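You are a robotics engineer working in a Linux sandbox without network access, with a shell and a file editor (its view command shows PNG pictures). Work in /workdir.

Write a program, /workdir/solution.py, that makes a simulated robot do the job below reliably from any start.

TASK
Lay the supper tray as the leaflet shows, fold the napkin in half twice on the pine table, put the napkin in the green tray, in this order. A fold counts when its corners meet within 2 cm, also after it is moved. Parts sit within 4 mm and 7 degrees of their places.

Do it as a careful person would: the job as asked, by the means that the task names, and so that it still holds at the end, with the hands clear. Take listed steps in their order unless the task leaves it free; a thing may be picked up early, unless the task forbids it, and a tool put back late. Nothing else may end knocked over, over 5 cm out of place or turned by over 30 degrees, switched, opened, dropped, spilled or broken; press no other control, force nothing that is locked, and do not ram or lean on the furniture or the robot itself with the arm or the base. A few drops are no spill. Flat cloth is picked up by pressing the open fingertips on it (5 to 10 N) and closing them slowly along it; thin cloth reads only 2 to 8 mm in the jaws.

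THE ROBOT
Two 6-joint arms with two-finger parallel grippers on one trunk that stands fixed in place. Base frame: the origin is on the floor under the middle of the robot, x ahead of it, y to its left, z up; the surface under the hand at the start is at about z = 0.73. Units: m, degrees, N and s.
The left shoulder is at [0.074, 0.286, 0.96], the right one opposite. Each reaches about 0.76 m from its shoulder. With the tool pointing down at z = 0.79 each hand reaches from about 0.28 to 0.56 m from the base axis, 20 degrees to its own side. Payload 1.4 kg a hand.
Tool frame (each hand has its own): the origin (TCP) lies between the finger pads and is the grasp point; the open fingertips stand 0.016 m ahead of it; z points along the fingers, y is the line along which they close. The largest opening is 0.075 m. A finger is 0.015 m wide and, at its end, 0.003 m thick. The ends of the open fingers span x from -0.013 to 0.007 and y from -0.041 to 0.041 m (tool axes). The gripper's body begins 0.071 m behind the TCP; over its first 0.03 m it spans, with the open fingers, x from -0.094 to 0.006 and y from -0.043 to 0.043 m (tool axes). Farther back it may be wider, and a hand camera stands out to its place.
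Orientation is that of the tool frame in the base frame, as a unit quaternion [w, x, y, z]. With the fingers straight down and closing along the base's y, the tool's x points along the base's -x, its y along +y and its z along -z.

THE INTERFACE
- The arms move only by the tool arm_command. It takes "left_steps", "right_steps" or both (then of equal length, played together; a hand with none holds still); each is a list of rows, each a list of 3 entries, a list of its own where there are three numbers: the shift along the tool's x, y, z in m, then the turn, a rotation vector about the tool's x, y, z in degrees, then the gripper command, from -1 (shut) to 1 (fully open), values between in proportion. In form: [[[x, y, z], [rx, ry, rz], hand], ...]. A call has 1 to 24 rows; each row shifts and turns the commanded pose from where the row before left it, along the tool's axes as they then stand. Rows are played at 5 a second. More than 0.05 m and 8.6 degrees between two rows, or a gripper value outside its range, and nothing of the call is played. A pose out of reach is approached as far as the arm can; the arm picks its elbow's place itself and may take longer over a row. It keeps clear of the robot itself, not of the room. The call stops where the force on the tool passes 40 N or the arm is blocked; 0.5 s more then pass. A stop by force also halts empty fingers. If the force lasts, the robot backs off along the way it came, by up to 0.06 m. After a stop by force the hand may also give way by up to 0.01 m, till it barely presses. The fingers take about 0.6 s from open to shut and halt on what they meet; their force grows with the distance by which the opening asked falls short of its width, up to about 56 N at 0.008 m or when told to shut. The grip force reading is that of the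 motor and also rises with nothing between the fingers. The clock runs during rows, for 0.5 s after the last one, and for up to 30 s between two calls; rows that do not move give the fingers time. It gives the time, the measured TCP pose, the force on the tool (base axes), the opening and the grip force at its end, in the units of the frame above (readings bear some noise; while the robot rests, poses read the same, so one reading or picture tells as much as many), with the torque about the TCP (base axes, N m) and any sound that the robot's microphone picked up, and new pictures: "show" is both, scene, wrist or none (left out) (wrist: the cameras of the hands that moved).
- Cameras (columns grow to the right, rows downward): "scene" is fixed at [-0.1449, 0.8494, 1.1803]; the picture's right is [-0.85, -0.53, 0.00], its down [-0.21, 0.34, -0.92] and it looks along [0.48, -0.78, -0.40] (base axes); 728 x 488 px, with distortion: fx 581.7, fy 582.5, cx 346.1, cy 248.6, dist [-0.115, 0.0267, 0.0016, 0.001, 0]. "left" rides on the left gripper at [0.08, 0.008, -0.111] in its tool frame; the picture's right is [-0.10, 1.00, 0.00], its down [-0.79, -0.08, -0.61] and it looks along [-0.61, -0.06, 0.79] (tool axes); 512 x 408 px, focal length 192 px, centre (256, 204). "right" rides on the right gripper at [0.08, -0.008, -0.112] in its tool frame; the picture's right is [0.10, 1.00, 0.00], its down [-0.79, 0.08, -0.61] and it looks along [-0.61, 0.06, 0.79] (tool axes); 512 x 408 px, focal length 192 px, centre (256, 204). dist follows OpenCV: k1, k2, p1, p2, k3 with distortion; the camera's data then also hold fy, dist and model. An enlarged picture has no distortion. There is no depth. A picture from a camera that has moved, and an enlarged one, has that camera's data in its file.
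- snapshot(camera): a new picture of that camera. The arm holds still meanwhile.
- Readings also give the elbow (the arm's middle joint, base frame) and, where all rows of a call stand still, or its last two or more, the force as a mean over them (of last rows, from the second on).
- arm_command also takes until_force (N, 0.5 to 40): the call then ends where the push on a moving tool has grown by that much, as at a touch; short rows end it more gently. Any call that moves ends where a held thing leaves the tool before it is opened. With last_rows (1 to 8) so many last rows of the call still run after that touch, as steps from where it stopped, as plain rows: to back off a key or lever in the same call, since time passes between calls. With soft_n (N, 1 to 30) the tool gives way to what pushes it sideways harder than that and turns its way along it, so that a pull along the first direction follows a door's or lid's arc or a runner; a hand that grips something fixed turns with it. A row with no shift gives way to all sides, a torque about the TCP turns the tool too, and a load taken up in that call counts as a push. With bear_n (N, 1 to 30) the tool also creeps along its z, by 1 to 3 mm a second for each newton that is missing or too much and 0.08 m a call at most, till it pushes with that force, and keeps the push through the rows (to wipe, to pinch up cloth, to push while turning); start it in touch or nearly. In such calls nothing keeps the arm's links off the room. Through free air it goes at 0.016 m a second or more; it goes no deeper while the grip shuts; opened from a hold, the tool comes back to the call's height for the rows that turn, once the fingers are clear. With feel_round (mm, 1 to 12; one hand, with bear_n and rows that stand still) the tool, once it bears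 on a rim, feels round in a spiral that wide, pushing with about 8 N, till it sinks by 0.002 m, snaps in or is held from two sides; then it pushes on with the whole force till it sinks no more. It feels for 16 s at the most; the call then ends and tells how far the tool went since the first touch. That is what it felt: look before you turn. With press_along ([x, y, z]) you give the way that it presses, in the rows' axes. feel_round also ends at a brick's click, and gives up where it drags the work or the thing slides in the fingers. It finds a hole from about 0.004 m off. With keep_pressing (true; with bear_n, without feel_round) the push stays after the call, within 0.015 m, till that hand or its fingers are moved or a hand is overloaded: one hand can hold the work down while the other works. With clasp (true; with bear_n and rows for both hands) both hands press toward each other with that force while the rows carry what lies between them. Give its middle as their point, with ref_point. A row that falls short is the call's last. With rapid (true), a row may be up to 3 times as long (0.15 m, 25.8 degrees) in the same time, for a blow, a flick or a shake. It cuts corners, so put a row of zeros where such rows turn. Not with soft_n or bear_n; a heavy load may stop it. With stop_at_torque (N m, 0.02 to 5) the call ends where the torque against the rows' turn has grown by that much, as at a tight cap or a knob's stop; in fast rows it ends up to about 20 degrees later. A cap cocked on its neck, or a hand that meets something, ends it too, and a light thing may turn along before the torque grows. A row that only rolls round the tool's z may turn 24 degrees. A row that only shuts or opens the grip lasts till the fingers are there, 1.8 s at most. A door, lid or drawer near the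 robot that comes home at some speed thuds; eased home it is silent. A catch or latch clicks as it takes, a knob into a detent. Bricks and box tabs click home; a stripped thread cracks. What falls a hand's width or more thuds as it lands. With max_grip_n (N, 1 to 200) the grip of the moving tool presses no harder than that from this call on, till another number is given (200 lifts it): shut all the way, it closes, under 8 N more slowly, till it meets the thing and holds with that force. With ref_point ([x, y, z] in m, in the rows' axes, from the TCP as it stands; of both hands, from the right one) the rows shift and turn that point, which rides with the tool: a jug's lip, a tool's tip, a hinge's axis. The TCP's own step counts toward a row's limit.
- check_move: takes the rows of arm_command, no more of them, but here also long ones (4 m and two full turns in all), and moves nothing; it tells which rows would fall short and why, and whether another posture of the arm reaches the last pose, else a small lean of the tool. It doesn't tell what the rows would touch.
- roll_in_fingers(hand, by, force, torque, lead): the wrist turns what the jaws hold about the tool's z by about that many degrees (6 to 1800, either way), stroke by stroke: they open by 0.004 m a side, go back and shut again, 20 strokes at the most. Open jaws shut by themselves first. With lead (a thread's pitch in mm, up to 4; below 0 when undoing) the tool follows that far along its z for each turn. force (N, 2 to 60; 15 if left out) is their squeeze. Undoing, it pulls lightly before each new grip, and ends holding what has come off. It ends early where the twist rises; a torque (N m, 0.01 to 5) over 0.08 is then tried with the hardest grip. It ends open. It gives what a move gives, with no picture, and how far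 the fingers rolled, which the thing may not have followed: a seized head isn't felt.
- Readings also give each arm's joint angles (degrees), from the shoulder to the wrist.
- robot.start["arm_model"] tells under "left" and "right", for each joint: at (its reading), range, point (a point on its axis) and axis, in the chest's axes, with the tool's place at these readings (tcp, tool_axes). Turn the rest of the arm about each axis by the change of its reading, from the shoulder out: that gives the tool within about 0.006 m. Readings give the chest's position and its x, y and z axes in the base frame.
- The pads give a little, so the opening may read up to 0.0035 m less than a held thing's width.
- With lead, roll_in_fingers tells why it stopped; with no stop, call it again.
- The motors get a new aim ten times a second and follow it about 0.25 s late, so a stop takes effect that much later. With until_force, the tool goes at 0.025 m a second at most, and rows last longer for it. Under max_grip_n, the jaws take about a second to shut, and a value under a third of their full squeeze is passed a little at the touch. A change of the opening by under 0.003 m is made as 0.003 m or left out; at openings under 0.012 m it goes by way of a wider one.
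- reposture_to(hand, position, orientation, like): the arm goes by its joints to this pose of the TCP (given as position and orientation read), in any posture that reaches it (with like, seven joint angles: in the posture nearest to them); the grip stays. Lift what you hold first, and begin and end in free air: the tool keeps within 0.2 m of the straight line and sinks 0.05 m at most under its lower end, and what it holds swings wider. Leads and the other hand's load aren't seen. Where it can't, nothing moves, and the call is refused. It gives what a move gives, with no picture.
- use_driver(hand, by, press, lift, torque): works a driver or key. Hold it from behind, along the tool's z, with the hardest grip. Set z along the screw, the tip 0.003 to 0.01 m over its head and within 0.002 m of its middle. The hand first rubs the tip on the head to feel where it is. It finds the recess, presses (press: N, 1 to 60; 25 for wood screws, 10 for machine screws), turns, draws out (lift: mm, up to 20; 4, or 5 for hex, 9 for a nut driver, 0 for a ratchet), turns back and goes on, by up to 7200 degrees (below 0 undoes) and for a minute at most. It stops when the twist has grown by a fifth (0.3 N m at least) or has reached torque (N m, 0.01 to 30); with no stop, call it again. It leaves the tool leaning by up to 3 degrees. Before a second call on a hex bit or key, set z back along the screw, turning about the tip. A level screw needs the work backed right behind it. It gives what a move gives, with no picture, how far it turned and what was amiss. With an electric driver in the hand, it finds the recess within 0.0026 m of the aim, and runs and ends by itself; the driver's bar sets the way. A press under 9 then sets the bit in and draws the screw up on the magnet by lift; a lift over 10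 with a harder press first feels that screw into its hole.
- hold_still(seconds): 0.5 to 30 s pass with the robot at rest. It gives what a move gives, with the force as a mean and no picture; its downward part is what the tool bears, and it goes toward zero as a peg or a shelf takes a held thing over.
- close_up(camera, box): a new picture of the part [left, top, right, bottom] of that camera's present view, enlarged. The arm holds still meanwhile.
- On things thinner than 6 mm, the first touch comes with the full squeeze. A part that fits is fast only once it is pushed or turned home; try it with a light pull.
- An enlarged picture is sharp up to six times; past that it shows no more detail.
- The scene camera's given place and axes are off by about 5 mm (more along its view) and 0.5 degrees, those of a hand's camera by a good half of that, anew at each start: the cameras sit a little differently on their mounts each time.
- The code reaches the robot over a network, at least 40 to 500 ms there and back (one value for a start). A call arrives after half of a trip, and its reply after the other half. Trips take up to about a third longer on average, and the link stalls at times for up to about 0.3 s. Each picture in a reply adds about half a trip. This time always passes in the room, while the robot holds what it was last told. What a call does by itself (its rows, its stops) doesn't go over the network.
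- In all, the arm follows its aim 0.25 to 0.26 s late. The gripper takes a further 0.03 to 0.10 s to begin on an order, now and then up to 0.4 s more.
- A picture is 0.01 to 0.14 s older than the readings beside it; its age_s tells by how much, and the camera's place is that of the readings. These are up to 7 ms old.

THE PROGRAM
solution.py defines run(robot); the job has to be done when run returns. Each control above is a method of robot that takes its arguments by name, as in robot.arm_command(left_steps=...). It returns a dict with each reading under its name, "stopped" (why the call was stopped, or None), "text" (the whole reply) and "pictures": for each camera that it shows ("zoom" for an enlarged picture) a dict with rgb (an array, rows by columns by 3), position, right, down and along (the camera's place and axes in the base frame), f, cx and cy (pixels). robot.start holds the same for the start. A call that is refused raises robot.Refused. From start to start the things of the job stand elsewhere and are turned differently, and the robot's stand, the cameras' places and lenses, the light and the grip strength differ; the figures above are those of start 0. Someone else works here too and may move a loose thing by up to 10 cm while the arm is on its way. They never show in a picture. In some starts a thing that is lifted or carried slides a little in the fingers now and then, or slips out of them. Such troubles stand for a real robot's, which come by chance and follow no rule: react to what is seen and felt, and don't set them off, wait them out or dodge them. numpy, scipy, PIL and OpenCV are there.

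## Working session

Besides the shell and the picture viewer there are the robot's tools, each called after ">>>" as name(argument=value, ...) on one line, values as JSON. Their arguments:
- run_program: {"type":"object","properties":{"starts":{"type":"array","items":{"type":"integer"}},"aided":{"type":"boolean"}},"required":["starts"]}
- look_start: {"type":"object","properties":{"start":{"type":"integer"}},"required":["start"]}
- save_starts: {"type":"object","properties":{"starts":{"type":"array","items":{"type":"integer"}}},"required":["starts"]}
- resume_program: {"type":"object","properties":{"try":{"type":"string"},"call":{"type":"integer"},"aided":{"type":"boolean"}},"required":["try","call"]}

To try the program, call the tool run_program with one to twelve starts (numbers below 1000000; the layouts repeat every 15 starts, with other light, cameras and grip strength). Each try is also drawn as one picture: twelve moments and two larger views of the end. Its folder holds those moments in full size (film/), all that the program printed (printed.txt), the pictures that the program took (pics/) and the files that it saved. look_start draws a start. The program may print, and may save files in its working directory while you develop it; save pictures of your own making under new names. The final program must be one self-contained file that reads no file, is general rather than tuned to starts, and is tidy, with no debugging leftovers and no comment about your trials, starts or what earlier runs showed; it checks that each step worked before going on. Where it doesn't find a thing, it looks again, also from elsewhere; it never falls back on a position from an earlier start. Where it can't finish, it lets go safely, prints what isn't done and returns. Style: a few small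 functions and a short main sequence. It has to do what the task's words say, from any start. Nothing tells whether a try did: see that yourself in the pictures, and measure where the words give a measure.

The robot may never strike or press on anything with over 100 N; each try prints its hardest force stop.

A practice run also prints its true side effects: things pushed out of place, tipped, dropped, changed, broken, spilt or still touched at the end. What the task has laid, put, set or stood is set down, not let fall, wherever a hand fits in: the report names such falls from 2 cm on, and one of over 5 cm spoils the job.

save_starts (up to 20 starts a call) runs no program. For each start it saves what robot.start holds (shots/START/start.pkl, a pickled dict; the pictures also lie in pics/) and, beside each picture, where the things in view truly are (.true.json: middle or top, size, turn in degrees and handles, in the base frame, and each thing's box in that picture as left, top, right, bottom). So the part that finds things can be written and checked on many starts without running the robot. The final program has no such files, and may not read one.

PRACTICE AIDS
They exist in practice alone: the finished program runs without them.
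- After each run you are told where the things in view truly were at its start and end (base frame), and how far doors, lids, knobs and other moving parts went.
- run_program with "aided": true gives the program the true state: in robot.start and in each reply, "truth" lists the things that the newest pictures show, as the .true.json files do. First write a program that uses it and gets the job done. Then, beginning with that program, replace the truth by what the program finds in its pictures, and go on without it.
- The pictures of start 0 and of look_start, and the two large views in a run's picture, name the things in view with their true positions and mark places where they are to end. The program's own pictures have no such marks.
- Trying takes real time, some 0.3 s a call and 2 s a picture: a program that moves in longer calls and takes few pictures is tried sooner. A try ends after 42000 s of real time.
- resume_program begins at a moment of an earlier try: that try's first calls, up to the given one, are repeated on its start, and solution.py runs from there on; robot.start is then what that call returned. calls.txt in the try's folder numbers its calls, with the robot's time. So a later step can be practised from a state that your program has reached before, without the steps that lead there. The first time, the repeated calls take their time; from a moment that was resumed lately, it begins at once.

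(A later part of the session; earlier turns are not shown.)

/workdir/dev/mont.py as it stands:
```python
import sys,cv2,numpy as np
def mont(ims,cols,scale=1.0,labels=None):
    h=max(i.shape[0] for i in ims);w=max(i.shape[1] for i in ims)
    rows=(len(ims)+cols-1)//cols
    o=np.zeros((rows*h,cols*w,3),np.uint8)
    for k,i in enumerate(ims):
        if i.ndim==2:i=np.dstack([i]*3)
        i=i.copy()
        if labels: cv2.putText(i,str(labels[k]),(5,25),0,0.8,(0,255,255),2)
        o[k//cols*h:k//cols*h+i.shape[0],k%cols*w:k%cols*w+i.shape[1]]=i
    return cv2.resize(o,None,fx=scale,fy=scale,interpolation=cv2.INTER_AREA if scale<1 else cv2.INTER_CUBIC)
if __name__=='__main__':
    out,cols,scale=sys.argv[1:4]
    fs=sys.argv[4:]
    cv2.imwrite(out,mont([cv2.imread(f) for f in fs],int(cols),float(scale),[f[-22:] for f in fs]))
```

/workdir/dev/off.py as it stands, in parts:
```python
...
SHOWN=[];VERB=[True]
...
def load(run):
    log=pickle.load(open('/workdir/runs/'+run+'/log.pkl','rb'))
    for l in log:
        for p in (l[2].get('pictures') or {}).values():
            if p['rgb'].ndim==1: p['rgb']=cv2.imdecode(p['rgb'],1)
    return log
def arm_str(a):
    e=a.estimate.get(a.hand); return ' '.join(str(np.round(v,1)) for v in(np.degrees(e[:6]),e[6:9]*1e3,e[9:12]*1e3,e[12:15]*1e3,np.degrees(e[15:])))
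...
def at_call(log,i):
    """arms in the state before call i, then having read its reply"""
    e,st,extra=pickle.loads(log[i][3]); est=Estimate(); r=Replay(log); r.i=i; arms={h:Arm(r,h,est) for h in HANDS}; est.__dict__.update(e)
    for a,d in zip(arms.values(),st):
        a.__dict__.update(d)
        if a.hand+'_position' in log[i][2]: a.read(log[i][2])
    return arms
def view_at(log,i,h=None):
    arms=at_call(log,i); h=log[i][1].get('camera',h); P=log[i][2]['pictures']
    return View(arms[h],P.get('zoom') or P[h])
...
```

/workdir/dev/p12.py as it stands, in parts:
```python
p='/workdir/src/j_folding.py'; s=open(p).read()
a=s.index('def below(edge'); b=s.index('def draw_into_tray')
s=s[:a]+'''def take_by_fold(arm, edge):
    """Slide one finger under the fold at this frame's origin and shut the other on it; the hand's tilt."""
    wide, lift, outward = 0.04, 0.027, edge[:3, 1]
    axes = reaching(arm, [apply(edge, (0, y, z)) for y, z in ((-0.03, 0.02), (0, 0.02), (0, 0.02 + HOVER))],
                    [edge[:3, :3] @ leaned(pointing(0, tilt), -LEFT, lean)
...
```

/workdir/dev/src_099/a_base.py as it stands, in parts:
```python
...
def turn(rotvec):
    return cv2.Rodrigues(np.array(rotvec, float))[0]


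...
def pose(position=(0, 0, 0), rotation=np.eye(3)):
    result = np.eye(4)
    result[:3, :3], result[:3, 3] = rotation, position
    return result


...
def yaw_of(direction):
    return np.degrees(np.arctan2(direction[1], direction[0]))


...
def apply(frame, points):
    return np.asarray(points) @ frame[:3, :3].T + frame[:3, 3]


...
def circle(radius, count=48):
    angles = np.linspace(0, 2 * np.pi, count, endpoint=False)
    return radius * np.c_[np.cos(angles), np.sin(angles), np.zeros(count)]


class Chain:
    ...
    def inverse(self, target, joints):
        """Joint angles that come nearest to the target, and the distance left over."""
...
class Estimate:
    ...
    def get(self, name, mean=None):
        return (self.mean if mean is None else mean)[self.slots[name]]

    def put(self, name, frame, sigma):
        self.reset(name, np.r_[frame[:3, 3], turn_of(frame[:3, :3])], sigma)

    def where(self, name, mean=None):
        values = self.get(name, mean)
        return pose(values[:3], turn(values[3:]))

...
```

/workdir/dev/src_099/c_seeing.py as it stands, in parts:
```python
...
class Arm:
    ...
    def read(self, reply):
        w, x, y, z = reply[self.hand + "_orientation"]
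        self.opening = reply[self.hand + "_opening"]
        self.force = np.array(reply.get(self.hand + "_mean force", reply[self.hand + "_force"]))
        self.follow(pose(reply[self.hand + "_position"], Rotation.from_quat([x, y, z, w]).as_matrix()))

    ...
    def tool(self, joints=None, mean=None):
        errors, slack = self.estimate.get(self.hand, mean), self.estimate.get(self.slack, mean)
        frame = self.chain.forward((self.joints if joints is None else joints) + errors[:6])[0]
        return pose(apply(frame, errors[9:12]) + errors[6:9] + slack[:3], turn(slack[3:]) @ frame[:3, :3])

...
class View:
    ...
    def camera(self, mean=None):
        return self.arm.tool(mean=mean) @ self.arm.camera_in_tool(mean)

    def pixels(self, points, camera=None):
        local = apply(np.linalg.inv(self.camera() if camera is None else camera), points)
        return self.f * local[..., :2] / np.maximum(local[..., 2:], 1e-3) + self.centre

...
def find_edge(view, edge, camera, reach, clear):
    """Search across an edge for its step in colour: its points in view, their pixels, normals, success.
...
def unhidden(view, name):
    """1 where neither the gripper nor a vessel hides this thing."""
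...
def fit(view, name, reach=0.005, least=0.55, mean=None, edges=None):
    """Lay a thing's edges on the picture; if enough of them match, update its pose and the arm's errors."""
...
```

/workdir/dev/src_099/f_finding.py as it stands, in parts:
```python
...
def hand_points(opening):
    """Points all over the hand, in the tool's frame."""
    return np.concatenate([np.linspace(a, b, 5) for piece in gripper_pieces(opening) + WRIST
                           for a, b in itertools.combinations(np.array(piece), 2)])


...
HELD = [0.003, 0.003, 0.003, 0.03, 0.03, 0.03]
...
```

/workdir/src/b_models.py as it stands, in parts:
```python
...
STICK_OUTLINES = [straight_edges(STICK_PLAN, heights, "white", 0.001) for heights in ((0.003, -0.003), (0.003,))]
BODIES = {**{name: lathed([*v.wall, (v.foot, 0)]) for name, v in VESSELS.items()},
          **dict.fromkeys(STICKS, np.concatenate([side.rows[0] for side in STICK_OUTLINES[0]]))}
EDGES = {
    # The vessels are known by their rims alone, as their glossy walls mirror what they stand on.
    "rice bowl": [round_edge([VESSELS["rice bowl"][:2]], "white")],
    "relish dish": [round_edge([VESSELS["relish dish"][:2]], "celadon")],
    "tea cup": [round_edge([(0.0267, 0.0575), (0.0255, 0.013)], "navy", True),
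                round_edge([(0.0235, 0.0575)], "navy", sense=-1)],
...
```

View /workdir/dev/m1.jpg

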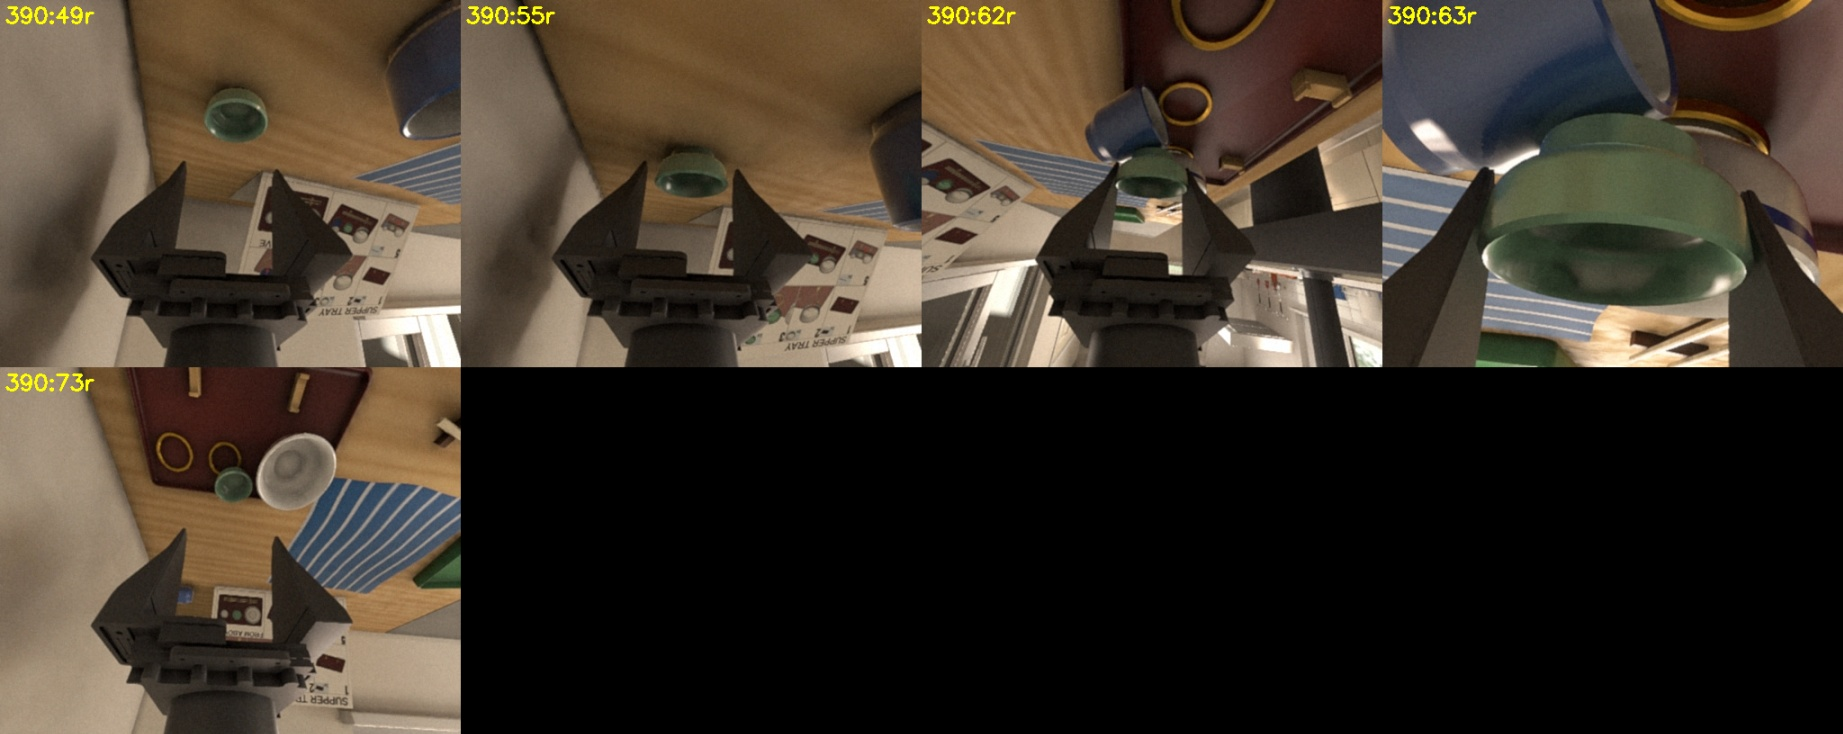

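```bash
cd /workdir/dev; cat > t127.py <<'EOF'
from off import *
VERB[0]=False
log=load('099_start390'); last=None
for i,l in enumerate(log):
    for t in l[2].get('truth') or []:
        if t['name']=='tea cup':
            s={k:v for k,v in t.items() if k not in('box','name','size')}
            s=str(s)[:150]
            if s!=last: print(i,s); last=s
arms=at_call(log,60); a=arms['right']; e=a.estimate
print('cup est',e.get('tea cup'),'dish',e.get('relish dish'),'wall',e.get('wall')); print(arm_str(a))
aim=pickle.loads(log[61][3])[1][1]['aim']
hold=np.linalg.inv(e.where('relish dish'))@at_call(log,56)['right'].tool()
pts=np.r_[hand_points(a.opening),apply(np.linalg.inv(hold),BODIES['relish dish'])]
for s in log[61][1]['right_steps']:
    aim=aim@pose(s[0],turn(np.radians(s[1]))); j=a.chain.inverse(aim,a.joints)[0]; T=a.tool(j)
    P=apply(T,pts); x,y,z=(P-e.get('tea cup')[:3]).T; g=np.maximum(np.hypot(x,y)-.0267,z-.0575); k=g.argmin()
    print(T[:3,3],'yaw %.0f'%yaw_of(-T[:3,0]),'gap %.1f'%(g[k]*1e3),pts[k],'z %.1f'%(z[k]*1e3), np.degrees(j).round())
EOF
python3 t127.py
```

```text
0 {'centre': [0.498, -0.352, 0.759], 'yaw': 41.0, 'tilt': 0, 'foot_top_z': [0.73, 0.788]}
48 {'centre': [0.523, -0.301, 0.759], 'yaw': 37.0, 'tilt': 0, 'foot_top_z': [0.73, 0.788]}
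61 {'centre': [0.41, -0.297, 0.772], 'yaw': 135.0, 'tilt': 105, 'foot_top_z': [0.728, 0.816]}
64 {'centre': [0.411, -0.296, 0.772], 'yaw': 134.0, 'tilt': 103, 'foot_top_z': [0.729, 0.815]}
65 {'centre': [0.418, -0.298, 0.772], 'yaw': 125.0, 'tilt': 92, 'foot_top_z': [0.734, 0.811]}
66 {'centre': [0.415, -0.3, 0.773], 'yaw': 136.0, 'tilt': 99, 'foot_top_z': [0.732, 0.815]}
67 {'centre': [0.414, -0.299, 0.773], 'yaw': 135.0, 'tilt': 100, 'foot_top_z': [0.731, 0.815]}
68 {'centre': [0.413, -0.298, 0.772], 'yaw': 135.0, 'tilt': 100, 'foot_top_z': [0.73, 0.814]}
69 {'centre': [0.515, -0.355, 0.756], 'yaw': 179.0, 'tilt': 89, 'foot_top_z': [0.726, 0.786]}
70 {'centre': [0.703, -0.392, 0.756], 'yaw': 175.0, 'tilt': 89, 'foot_top_z': [0.72, 0.793]}
71 {'centre': [0.711, -0.393, 0.756], 'yaw': 175.0, 'tilt': 89, 'foot_top_z': [0.725, 0.788]}
72 {'centre': [0.768, -0.397, 0.756], 'yaw': 1.0, 'tilt': 89, 'foot_top_z': [0.721, 0.792]}
cup est [ 0.5026 -0.3522  0.7299  0.0021  0.0048  0.    ] dish [ 0.6251 -0.3972  0.7301  0.0013 -0.001   0.    ] wall [-0.4813]
[ 0.1 -0.  -0.4 -1.4 -0.9  0.3] [-2.1 -4.2 -1.8] [ 0.5  0.1 -3.1] [ 1.8 -0.5  4.9] [-0.  -0.1 -0.1]
[ 0.3505 -0.3133  0.8042] yaw 95 gap 72.6 [ 0.006 -0.05  -0.067] z 129.6 [ -10.   22.  123.   46.   62. -107.]
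[ 0.333  -0.3219  0.8051] yaw 100 gap 86.7 [ 0.006 -0.05  -0.078] z 140.2 [ -12.   20.  125.   49.   63. -115.]
[ 0.3156 -0.3305  0.806 ] yaw 104 gap 101.0 [ 0.006 -0.05  -0.089] z 150.8 [ -14.   19.  127.   51.   65. -122.]
[ 0.2981 -0.3392  0.8069] yaw 109 gap 115.3 [ 0.006 -0.05  -0.1  ] z 161.4 [ -17.   17.  129.   54.   67. -130.]
[ 0.2805 -0.3478  0.8079] yaw 114 gap 130.6 [ 0.006 -0.05  -0.1  ] z 162.4 [ -19.   16.  131.   56.   69. -137.]
[ 0.263  -0.3564  0.8088] yaw 119 gap 146.3 [ 0.006 -0.05  -0.1  ] z 163.5 [ -22.   14.  133.   57.   72. -144.]
[ 0.2454 -0.365   0.8098] yaw 123 gap 160.9 [ 0.    -0.045 -0.15 ] z 211.1 [ -25.   13.  135.   59.   75. -152.]
[ 0.2277 -0.3737  0.8108] yaw 128 gap 175.8 [ 0.    -0.045 -0.15 ] z 212.2 [ -28.   11.  137.   60.   79. -159.]
[ 0.2262 -0.3939  0.8106] yaw 133 gap 176.3 [ 0.    -0.045 -0.175] z 233.8 [ -32.   14.  134.   62.   83. -167.]
[ 0.2246 -0.4141  0.8105] yaw 137 gap 178.2 [ 0.    -0.045 -0.175] z 233.7 [ -35.   16.  132.   63.   87. -174.]
[ 0.223  -0.4342  0.8104] yaw 142 gap 183.2 [ 0.    -0.045 -0.175] z 233.5 [ -38.   18.  129.   64.   91. -180.]
[ 0.2213 -0.4543  0.8104] yaw 146 gap 189.3 [ 0.    -0.045 -0.175] z 233.3 [ -41.   20.  126.   65.   95. -187.]
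[ 0.2197 -0.4743  0.8104] yaw 151 gap 193.8 [ 0.1   -0.025 -0.135] z 149.7 [ -44.   21.  123.   65.   98. -193.]
[ 0.2181 -0.4943  0.8104] yaw 156 gap 198.0 [ 0.    -0.045 -0.2  ] z 254.8 [ -46.   23.  120.   65.  102. -200.]
[ 0.2165 -0.5142  0.8105] yaw 160 gap 203.5 [ 0.1   -0.025 -0.135] z 149.4 [ -48.   25.  118.   65.  105. -206.]
[ 0.2148 -0.5341  0.8106] yaw 165 gap 209.2 [ 0.1   -0.025 -0.135] z 149.2 [ -50.   26.  115.   65.  108. -212.]
```

```bash
cd /workdir/dev; cat > t128.py <<'EOF'
# when does the person move a vessel?
import pickle,glob,sys,re,numpy as np
n=0
for d in sorted(glob.glob('/workdir/runs/*_start*')):
    run=d.split('/')[-1]
    if run[:3] not in sys.argv[1:]: continue
    try: log=pickle.load(open(d+'/log.pkl','rb')); t=open(d+'/out.txt').read()
    except Exception: continue
    n+=1; last={}; pos=None; out=[]
    for i,l in enumerate(log[:220]):
        r=l[2]; before=pos
        if 'right_position' in r: pos=(np.array(r['right_position']),r['right_opening'],r['right_grip_force'],r['t'])
        for x in r.get('truth') or []:
            if x['name'] in('tea cup','relish dish','rice bowl'):
                c=np.array(x['centre']); p=last.get(x['name'])
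                if p is not None and np.linalg.norm(c-p[0])>0.012 and max(pos[2],p[2][2])<3 and abs(c[2]-p[0][2])<0.002 and x['tilt']<5:
                    k=[m for m in re.finditer(r'^#(\d+) ',t,re.M) if int(m.group(1))<=i][-1].start(); tg=re.findall(r'plan (\w+ \w+)',t[:k])
                    out.append('%s %d mm calls %d-%d t %.0f-%.0f dist %.0f>%.0f (xy %.0f>%.0f) target %s'%(x['name'],np.linalg.norm(c-p[0])*1e3,p[1],i,p[2][3],pos[3],np.linalg.norm(p[2][0]-p[0])*1e3,np.linalg.norm(pos[0]-p[0])*1e3,np.linalg.norm((p[2][0]-p[0])[:2])*1e3,np.linalg.norm((pos[0]-p[0])[:2])*1e3,tg[-1].split()[1] if tg else None))
                last[x['name']]=(c,i,pos)
    s=re.findall(r'Trying the (\w+ \w+) again: (?:the \w+ \w+ slipped|a move was stopped.*left the tool)',t)
    if out or s: print(run,'L%d'%(int(run[9:])%15),*out,'SLIP '+str(s) if s else '')
print(n,'runs')
EOF
python3 t128.py 036 037 038 042 058 068 069 076 079 089 098 099
```

```text
036_start186 L6 tea cup 83 mm calls 80-81 t 93-97 dist 148>71 (xy 141>6) target cup 
038_start201 L6 SLIP ['first chopstick', 'first chopstick']
038_start204 L9 relish dish 41 mm calls 47-48 t 72-78 dist 351>73 (xy 338>3) target dish relish dish 19 mm calls 48-49 t 78-78 dist 83>83 (xy 39>39) target dish relish dish 15 mm calls 49-50 t 78-78 dist 93>93 (xy 59>59) target dish 
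038_start205 L10 relish dish 100 mm calls 82-83 t 94-96 dist 65>33 (xy 12>5) target dish 
042_start211 L1 relish dish 57 mm calls 51-52 t 89-89 dist 66>66 (xy 1>1) target dish 
042_start212 L2 tea cup 83 mm calls 78-79 t 90-94 dist 211>74 (xy 206>2) target cup 
058_start244 L4 relish dish 56 mm calls 47-48 t 72-77 dist 244>67 (xy 220>2) target dish 
058_start250 L10 relish dish 20 mm calls 52-53 t 84-84 dist 80>56 (xy 4>4) target dish relish dish 39 mm calls 53-54 t 84-84 dist 58>58 (xy 16>16) target dish 
068_start204 L9 rice bowl 13 mm calls 11-12 t 40-44 dist 73>375 (xy 69>262) target None 
068_start205 L10 rice bowl 15 mm calls 11-12 t 40-42 dist 77>355 (xy 74>240) target None 
079_start290 L5 tea cup 79 mm calls 81-82 t 127-134 dist 299>72 (xy 295>6) target cup 
079_start292 L7 relish dish 44 mm calls 52-53 t 66-66 dist 65>65 (xy 14>14) target dish relish dish 22 mm calls 53-54 t 66-68 dist 85>129 (xy 57>59) target dish 
079_start319 L4 tea cup 82 mm calls 78-79 t 92-97 dist 246>79 (xy 241>6) target cup 
098_start348 L3 relish dish 18 mm calls 47-48 t 68-74 dist 233>64 (xy 213>3) target dish relish dish 35 mm calls 48-49 t 74-74 dist 67>67 (xy 20>20) target dish 
098_start357 L12 relish dish 57 mm calls 47-48 t 81-87 dist 361>69 (xy 348>3) target dish 
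098_start379 L4 tea cup 58 mm calls 78-79 t 103-110 dist 248>78 (xy 243>7) target cup tea cup 16 mm calls 79-80 t 110-110 dist 101>101 (xy 64>64) target cup 
099_start380 L5 relish dish 60 mm calls 47-48 t 87-94 dist 337>70 (xy 324>1) target dish relish dish 14 mm calls 48-49 t 94-94 dist 93>93 (xy 61>61) target dish 
099_start381 L6 tea cup 57 mm calls 106-107 t 136-140 dist 149>68 (xy 140>2) target cup SLIP ['relish dish']
099_start389 L14 rice bowl 63 mm calls 16-17 t 36-41 dist 266>97 (xy 203>50) target bowl rice bowl 26 mm calls 17-18 t 41-41 dist 123>123 (xy 91>91) target bowl 
099_start390 L0 tea cup 56 mm calls 47-48 t 61-66 dist 249>140 (xy 237>130) target dish 
144 runs
```

```bash
cd /workdir/dev; f=../runs/099_start382/out.txt; a=$(grep -n "plan first chopstick" $f | head -1 | cut -d: -f1); sed -n "$a,\$p" $f | grep -v "fit r\|snapshot\|way \|close_up" | cut -c1-135 | head -120
```

```text
   plan first chopstick 1.46 tilt 0 spins 0 0
#127 t=173.6   r8 [ 0.293 -0.001  0.811] F[-0.7, -1.1, 1.0] o=18.2 g=0
#130 t=175.9   r3 [ 0.29  -0.004  0.791] F[-0.1, -1.6, 0.2] o=18.2 g=0
   steer [-0.8 -1.1 -0.5]
#132 t=177.8   r3 [ 0.291 -0.001  0.774] F[2.1, 1.6, -0.1] o=18.2 g=0
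   steer [0.5 1.5 0.5]
#133 t=179.0   r2 [ 0.29  -0.002  0.762] F[0.3, -0.1, 0.2] o=18.2 g=0
   steer [-0.3  0.7  0.5]
   ERR first chopstick est-true [-1.9  1.2  0.5] true-place [-32. 293.  -6.] tilt 0.0 0 yaw -3.2 87.0
#135 t=181.3 {'max_grip_n': 30}  r4 [ 0.29  -0.003  0.76 ] F[-1.4, -0.4, 1.3] o=5.6 g=29
#137 t=183.2   r4 [ 0.288 -0.005  0.78 ] F[1.0, 0.4, -0.8] o=5.6 g=28
#138 t=187.2   r16 [ 0.323 -0.299  0.793] F[0.8, 0.5, -0.7] o=5.6 g=28
   ERR first chopstick est-true [ 0.4 -3.3 -0.4] true-place [ 0.  1. 29.] tilt 0.9 0 yaw -0.1 90.0
#141 t=189.2   r2 [ 0.322 -0.297  0.785] F[-1.8, -0.5, -0.6] o=5.6 g=28
   steer [-1.7 -0.6  1.3]
#142 t=190.3   r1 [ 0.325 -0.296  0.779] F[-0.5, -0.2, 1.2] o=5.6 g=28
   steer [1.3 0.4 0.4]
   ERR first chopstick est-true [ 0.6 -3.3  0.9] true-place [ 1.  4. 16.] tilt 0.8 1 yaw -0.1 90.0
#145 t=192.2   r1 [ 0.322 -0.297  0.773] F[-1.7, 1.0, 0.5] o=5.6 g=28
   steer [-1.5 -0.5 -1.4]
#146 t=193.2   r1 [ 0.325 -0.296  0.77 ] F[0.4, -0.7, -0.4] o=5.6 g=29
   steer [1.3 0.8 0.1]
#147 t=194.1   r1 [ 0.324 -0.296  0.767] F[-0.9, -0.3, 0.3] o=5.6 g=28
   steer [0.5 0.3 0.6]
#148 t=195.1   r1 [ 0.324 -0.296  0.764] F[0.1, 0.0, 2.2] o=5.6 g=28
   steer [0.7 0.2 0.6]
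   ERR first chopstick est-true [ 0.6 -2.3 15.9] true-place [1. 3. 1.] tilt 0.8 1 yaw -0.1 90.0
#150 t=196.9   r2 [ 0.323 -0.297  0.762] F[-0.4, 0.1, -0.1] o=9.9 g=0
#151 t=199.2   r8 [ 0.321 -0.298  0.809] F[-0.2, 0.0, -0.7] o=9.9 g=0
   steer [-1.7 -0.8 -2.5]
   off first chopstick [ 0.  -0.5  0.1] 0.1
#155 t=203.4   r11 [ 0.291 -0.036  0.929] F[0.9, 0.6, 0.0] o=74.6 g=0
   spot second chopstick [ 0.438  0.33   0.004 -2.   ]
   off second chopstick [ -5.3 290.8  -5.9] 0.4
#158 t=209.4   r2 [ 0.29  -0.037  0.929] F[-0.4, 0.6, -0.5] o=20.5 g=0
   plan second chopstick 1.62 tilt 0 spins 0 0
#162 t=212.7   r8 [ 0.329 -0.006  0.814] F[-1.0, -2.3, 0.1] o=17.5 g=0
#165 t=215.1   r4 [ 0.328 -0.005  0.791] F[-2.7, -2.0, 0.1] o=17.5 g=0
   steer [-0.1 -0.5 -0.9]
#167 t=217.0   r3 [ 0.33  -0.003  0.775] F[0.4, -0.2, 0.4] o=17.5 g=0
   steer [0.8 2.2 1. ]
#168 t=218.2   r2 [ 0.328 -0.006  0.761] F[0.2, -0.2, -0.1] o=17.5 g=0
   steer [-1.1 -0.6 -0.6]
   ERR second chopstick est-true [-1.1  0.9  0.6] true-place [ -5. 290.  -6.] tilt 0.1 0 yaw -3.4 87.0
#170 t=221.8 {'max_grip_n': 30}  r4 [ 0.328 -0.006  0.759] F[0.4, 0.3, 0.9] o=5.6 g=31
#173 t=223.7   r3 [ 0.324 -0.009  0.775] F[0.2, 0.1, -0.7] o=5.6 g=31
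#174 t=227.7   r16 [ 0.334 -0.3    0.79 ] F[0.7, 1.7, -1.3] o=5.6 g=31
   ERR second chopstick est-true [ 0.8 -3.8 -0.9] true-place [-1.  2. 27.] tilt 0.3 1 yaw -0.3 90.0
#177 t=229.6   r1 [ 0.335 -0.298  0.787] F[0.4, 0.7, 0.2] o=5.6 g=31
   steer [ 1.1 -0.3  3. ]
#178 t=230.8   r2 [ 0.332 -0.298  0.778] F[-0.6, -0.5, -0.1] o=5.6 g=30
   steer [-2.5 -0.4 -1.1]
   ERR second chopstick est-true [ 1.  -3.3  0.3] true-place [-3.  3. 15.] tilt 0.3 1 yaw 0.0 90.0
#181 t=232.7   r1 [ 0.335 -0.297  0.773] F[-0.8, -2.0, 1.2] o=5.6 g=31
   steer [ 0.5  0.1 -0.6]
#182 t=233.7   r1 [ 0.335 -0.297  0.769] F[-1.7, 0.2, 0.2] o=5.6 g=31
   steer [ 0.8 -0.  -0.2]
#183 t=234.6   r1 [ 0.336 -0.297  0.767] F[-0.6, -0.7, 1.9] o=5.6 g=31
   steer [ 1.4 -0.1  1.2]
#184 t=235.6   r1 [ 0.333 -0.297  0.763] F[-0.9, -0.7, 2.2] o=5.6 g=31
   steer [-1.  -0.2  0.4]
   ERR second chopstick est-true [-1.  -4.3 14.3] true-place [-1.  4.  1.] tilt 0.3 1 yaw 0.0 90.0
#186 t=237.3   r2 [ 0.335 -0.297  0.763] F[1.0, 0.1, 0.2] o=9.9 g=0
#187 t=239.7   r8 [ 0.332 -0.297  0.808] F[-0.8, -0.2, -1.1] o=9.9 g=0
   steer [-3.8  0.1 -4.3]
   off second chopstick [-0.7  0.6  0.1] 0.1
#190 t=242.0   r2 [ 0.332 -0.297  0.81 ] F[0.1, -0.2, 0.2] o=34.0 g=0
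#193 t=244.3   r5 [ 0.329 -0.283  0.796] F[1.4, -0.7, 1.4] o=34.0 g=0
#195 t=246.1   r3 [ 0.33  -0.285  0.775] F[-1.5, 0.3, 0.9] o=34.0 g=0
   steer [ 0.8 -0.5 -1.5]
#196 t=247.1   r1 [ 0.329 -0.284  0.769] F[-0.2, 0.0, 0.4] o=34.0 g=0
   steer [-0.5  0.3 -0.2]
#197 t=248.1   r1 [ 0.33  -0.285  0.765] F[0.5, 0.2, 0.7] o=34.0 g=0
   steer [-0.1 -0.6  1. ]
   NOTE squeeze 10.2 0.1
#198 t=249.6   r3 [ 0.328 -0.286  0.764] F[-0.5, -0.2, -0.1] o=17.8 g=0
#200 t=251.6   r2 [ 0.328 -0.286  0.764] F[-0.9, 0.0, -0.2] o=30.0 g=0
#201 t=254.0   r8 [ 0.329 -0.285  0.811] F[-0.2, -0.2, -0.3] o=30.0 g=0
   steer [-0.6 -0.8 -3.2]
#203 t=257.2   r11 [ 0.397 -0.287  0.908] F[-0.7, 0.2, -0.4] o=74.9 g=0
   off rice bowl [-1.6 -0.6  1. ] 0.6
   off relish dish [-1.5  1.   1.3] 0.5
   off tea cup [-1.9  1.   0.5] 0.9
   off first chopstick [ 1.1  2.8 -0.5] 0.6
   off second chopstick [-1.4  3.7 -0.6] 0.6
FINAL   ERR rice bowl est-true [ 0.  -1.8  1.2] true-place [-1.5  1.  -0.2] tilt 0.6 0 yaw -0.0 -167.0
FINAL   ERR relish dish est-true [-0.5 -1.1  1.6] true-place [-1.   2.  -0.2] tilt 0.5 0 yaw -0.0 110.0
FINAL   ERR tea cup est-true [ 0.5 -0.3  0.3] true-place [-2.   1.   0.3] tilt 0.9 0 yaw 0.0 7.0
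FINAL   ERR first chopstick est-true [ 0.1 -0.2 -0.5] true-place [1. 3. 0.] tilt 0.6 0 yaw 0.1 90.0
FINAL   ERR second chopstick est-true [ 0.6 -0.3 -0.6] true-place [-2.  4.  0.] tilt 0.6 0 yaw -0.1 90.0

   off second chopstick [-1.4  3.7 -0.6] 0.6
   off second chopstick [-1.4  3.7 -0.6] 0.6
#210 t=263.0   r2 [ 0.396 -0.288  0.909] F[-0.5, 0.1, -0.1] o=9.9 g=0
   plan second chopstick 1.73 tilt 10 spins 0 0
#214 t=267.0   r12 [ 0.334 -0.298  0.819] F[-0.6, 0.2, 1.6] o=9.9 g=0
#217 t=269.5   r4 [ 0.333 -0.299  0.794] F[1.0, 0.5, 0.4] o=9.9 g=0
   steer [-0.5 -1.1 -0.9]
#219 t=271.4   r3 [ 0.332 -0.298  0.777] F[0.1, 0.5, 1.3] o=9.9 g=0
   steer [-0.6  0.4  0.4]
#220 t=272.5   r2 [ 0.337 -0.298  0.77 ] F[0.3, 0.2, 1.8] o=9.9 g=0
   steer [4.  0.4 5.3]
   ERR second chopstick est-true [-1.2 -2.4 -0.3] true-place [1. 4. 0.] tilt 0.1 0 yaw -0.2 91.0
Trying the second chopstick again: the fingers did not get round the second chopstick
#222 t=274.9   r6 [ 0.331 -0.299  0.82 ] F[0.0, 0.7, -0.9] o=9.9 g=0
#224 t=278.6   r13 [ 0.331 -0.304  0.927] F[2.3, 0.0, 0.6] o=74.9 g=0
   spot second chopstick [ 0.531  0.338 -0.284  0.   ]
   off second chopstick [-1.5  2.9 -0.8] 0.2
#227 t=284.3   r2 [ 0.331 -0.305  0.928] F[-0.1, -0.1, 0.1] o=34.0 g=0
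#230 t=288.7   r15 [ 0.331 -0.286  0.795] F[-2.8, -0.9, 0.1] o=34.0 g=0
#232 t=290.5   r3 [ 0.33  -0.286  0.776] F[0.5, -0.3, 1.2] o=34.0 g=0
   steer [ 0.3 -0.3 -0. ]
#233 t=291.5   r1 [ 0.328 -0.286  0.769] F[0.1, -1.3, 0.0] o=34.0 g=0
   steer [-1.5 -0.6 -0.2]
#234 t=292.4   r1 [ 0.328 -0.287  0.763] F[0.3, 0.0, 1.6] o=34.0 g=0
   steer [-1.4 -1.3 -0.9]
#235 t=293.4   r1 [ 0.33  -0.286  0.764] F[-0.1, 0.1, 0.5] o=34.0 g=0
   steer [-0.2 -0.3 -0.5]
   NOTE squeeze 8.3 0.2
#236 t=294.9   r3 [ 0.331 -0.285  0.764] F[-0.5, 0.2, 0.3] o=15.8 g=0
```

```bash
cd /workdir/dev; f=../runs/099_start382/out.txt; a=$(grep -n "^#138 " $f | cut -d: -f1); sed -n "$a,+22p" $f | grep "fit r\|snapshot\|close_up" | cut -c1-150; cat > t129.py <<'EOF'
from off import *
import re
VERB[0]=True
ims=[]
for x in sys.argv[1:]:
    run,i=x.split(':'); i=int(i); log=load(run.replace('_','_start')); SHOWN.clear()
    v=view_at(log,i); a=v.arm
    fit(v,'tray',0.007,0.45); print(arm_str(a), a.estimate.get(a.slack)*1e3)
    v2=view_at(log,i+1); e=v2.arm.estimate; n='first chopstick'
    print('camera',apply(np.linalg.inv(e.where('tray')),v2.camera()[:3,3]))
    v3=at_call(log,i+2)['right'].estimate; e.put(n,v3.where(n),HELD)
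    fit(v2,n,0.004,0.75,edges=STICK_OUTLINES[0]+4*STICK_OUTLINES[0][2:3])
    ims+= [cv2.resize(s,(900,int(900*s.shape[0]/s.shape[1]))) for s in SHOWN]
h=max(i.shape[0] for i in ims); ims=[np.pad(i,((0,h-i.shape[0]),(0,0),(0,0))) for i in ims]
cv2.imwrite('m1.jpg',np.vstack([np.hstack(ims[i:i+2]) for i in range(0,len(ims),2)]))
EOF
python3 t129.py 099_382:143
```

```text
#139 snapshot {'camera': 'right'}
   fit r tray 53 49 47 0.1 arm [-0.2 -1.5  1. ] [-0.1 -0.   0. ] at [ 0.3861 -0.2867  0.73  ] [0.  0.  0.5]
#140 close_up {'camera': 'right', 'box': [225, 0, 318, 287]}
   fit r first chopstick 50 50 50 0.07 arm [-0.   0.1 -0. ] [ 0. -0. -0.] at [ 0.3256 -0.2895  0.7816] [-0.6 -0.7  0.4]
   fit r first chopstick 24 24 24 0.04 arm [-0. -0.  0.] [0. 0. 0.] at [ 0.3256 -0.2895  0.7816] [-0.6 -0.7  0.4]
#143 snapshot {'camera': 'right'}
   fit r tray 51 47 46 0.09 arm [-0.3 -0.2  0.1] [ 0. -0. -0.] at [ 0.3861 -0.2866  0.73  ] [0.  0.  0.5]
#144 close_up {'camera': 'right', 'box': [224, 0, 319, 287]}
   fit r first chopstick 49 49 49 0.07 arm [ 0. -0. -0.] [ 0. -0. -0.] at [ 0.3267 -0.2864  0.7699] [-0.1 -0.8  0.4]
   fit r first chopstick 24 24 24 0.04 arm [ 0.  0. -0.] [ 0. -0. -0.] at [ 0.3267 -0.2864  0.7699] [-0.1 -0.8  0.4]
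   fit tray 51 47 47 0.09
[ 0.2  0.2 -0.5  0.6 -1.4  1.9] [  3.4 -10.4  -1.1] [ 1.   0.5 -1.7] [-1.3  0.3  3.3] [-0.  -0.2 -0.1] [-0.2244 -0.9915  0.5668 -1.6166 -0.2308 -0.6702]
camera [-0.0523 -0.0964  0.1576]
   fit first chopstick 49 49 49 0.07
```

View /workdir/dev/m1.jpg

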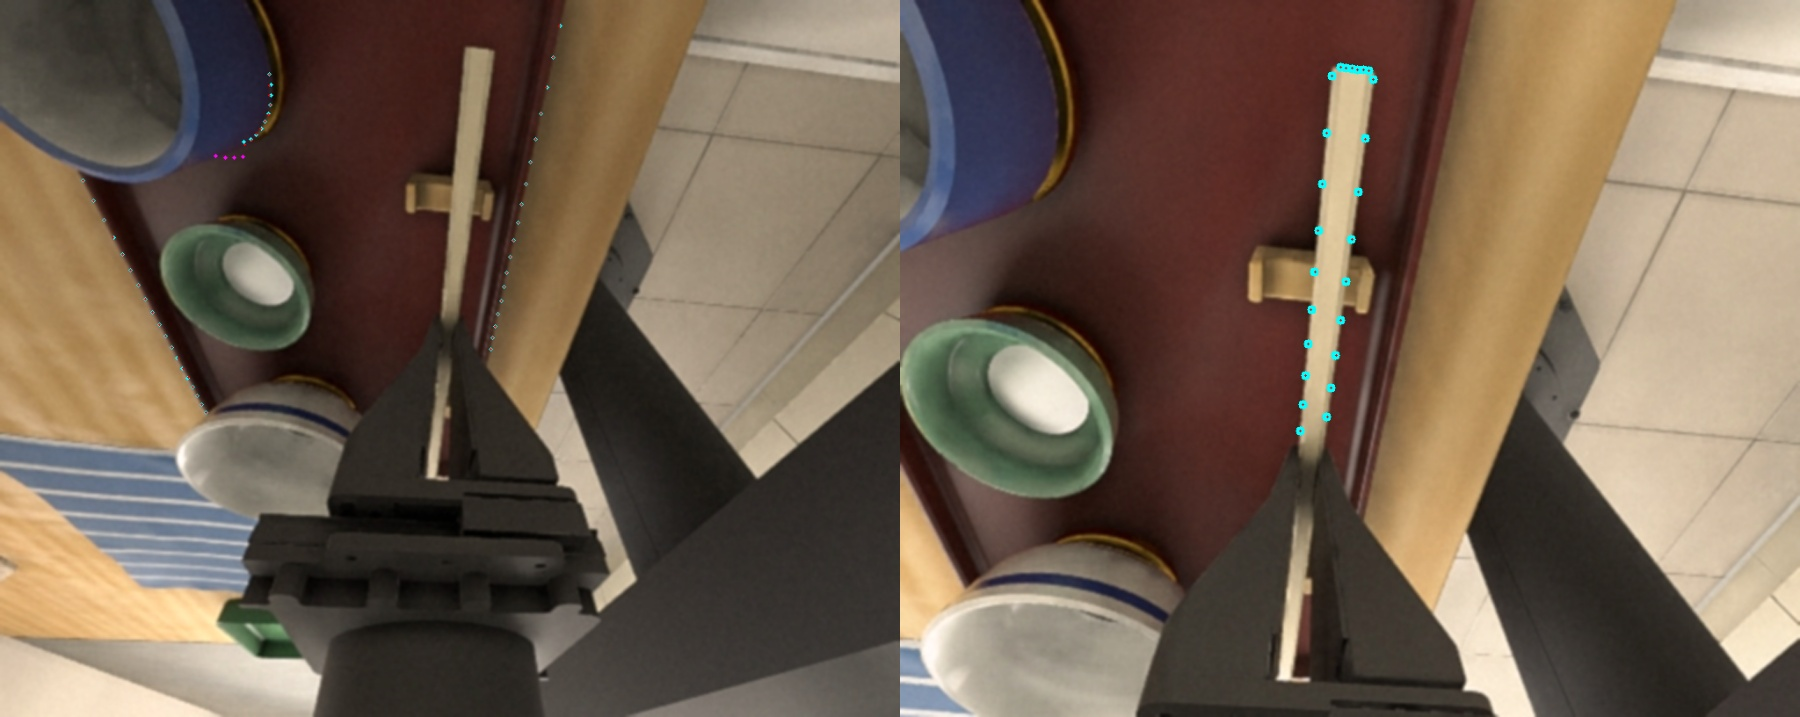

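```bash
cd /workdir/dev; cat > t130.py <<'EOF'
from off import *
VERB[0]=False
ims=[]
for x in sys.argv[1:]:
    run,i=x.split(':'); i=int(i); log=load(run.replace('_','_start'))
    v=view_at(log,i); a=v.arm; e=a.estimate; fit(v,'tray',0.007,0.45)
    S=6; im=cv2.resize(np.uint8(np.clip(v.rgb[:180,90:330,::-1]*1.3,0,255)),None,fx=S,fy=S,interpolation=cv2.INTER_CUBIC); clear=unhidden(v,'tray')
    im[cv2.morphologyEx(cv2.resize(clear[:180,90:330],None,fx=S,fy=S,interpolation=cv2.INTER_NEAREST),cv2.MORPH_GRADIENT,np.ones((2,2)))>0]=(255,255,255)
    T=e.where('tray'); cam=np.linalg.inv(T)@v.camera()
    def dot(P,c):
        for p in v.pixels(apply(T,P)): cv2.circle(im,tuple(np.int32((p-(90,0)+.5)*S).tolist()),2,c,-1)
    for k,ed in enumerate(EDGES['tray']):
        P,_,_,f=find_edge(v,ed,cam,0.0015,clear); dot(P[f],(255,255,0) if k%2==0 else (0,255,0)); dot(P[~f],(255,0,255))
    for y in (-.065,-.055):
        dot([(x,y,.025) for x in(-.072,-.068,-.044,-.040)],(0,0,255)); dot([(x,y,.0195) for x in(-.064,-.056,-.048)],(0,128,255)); dot([(x,y,.005) for x in(-.072,-.04)],(255,0,0))
    ims.append(im)
cv2.imwrite('m1.jpg',np.hstack(ims))
EOF
python3 t130.py 099_382:143
```

```text
(no output)
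```

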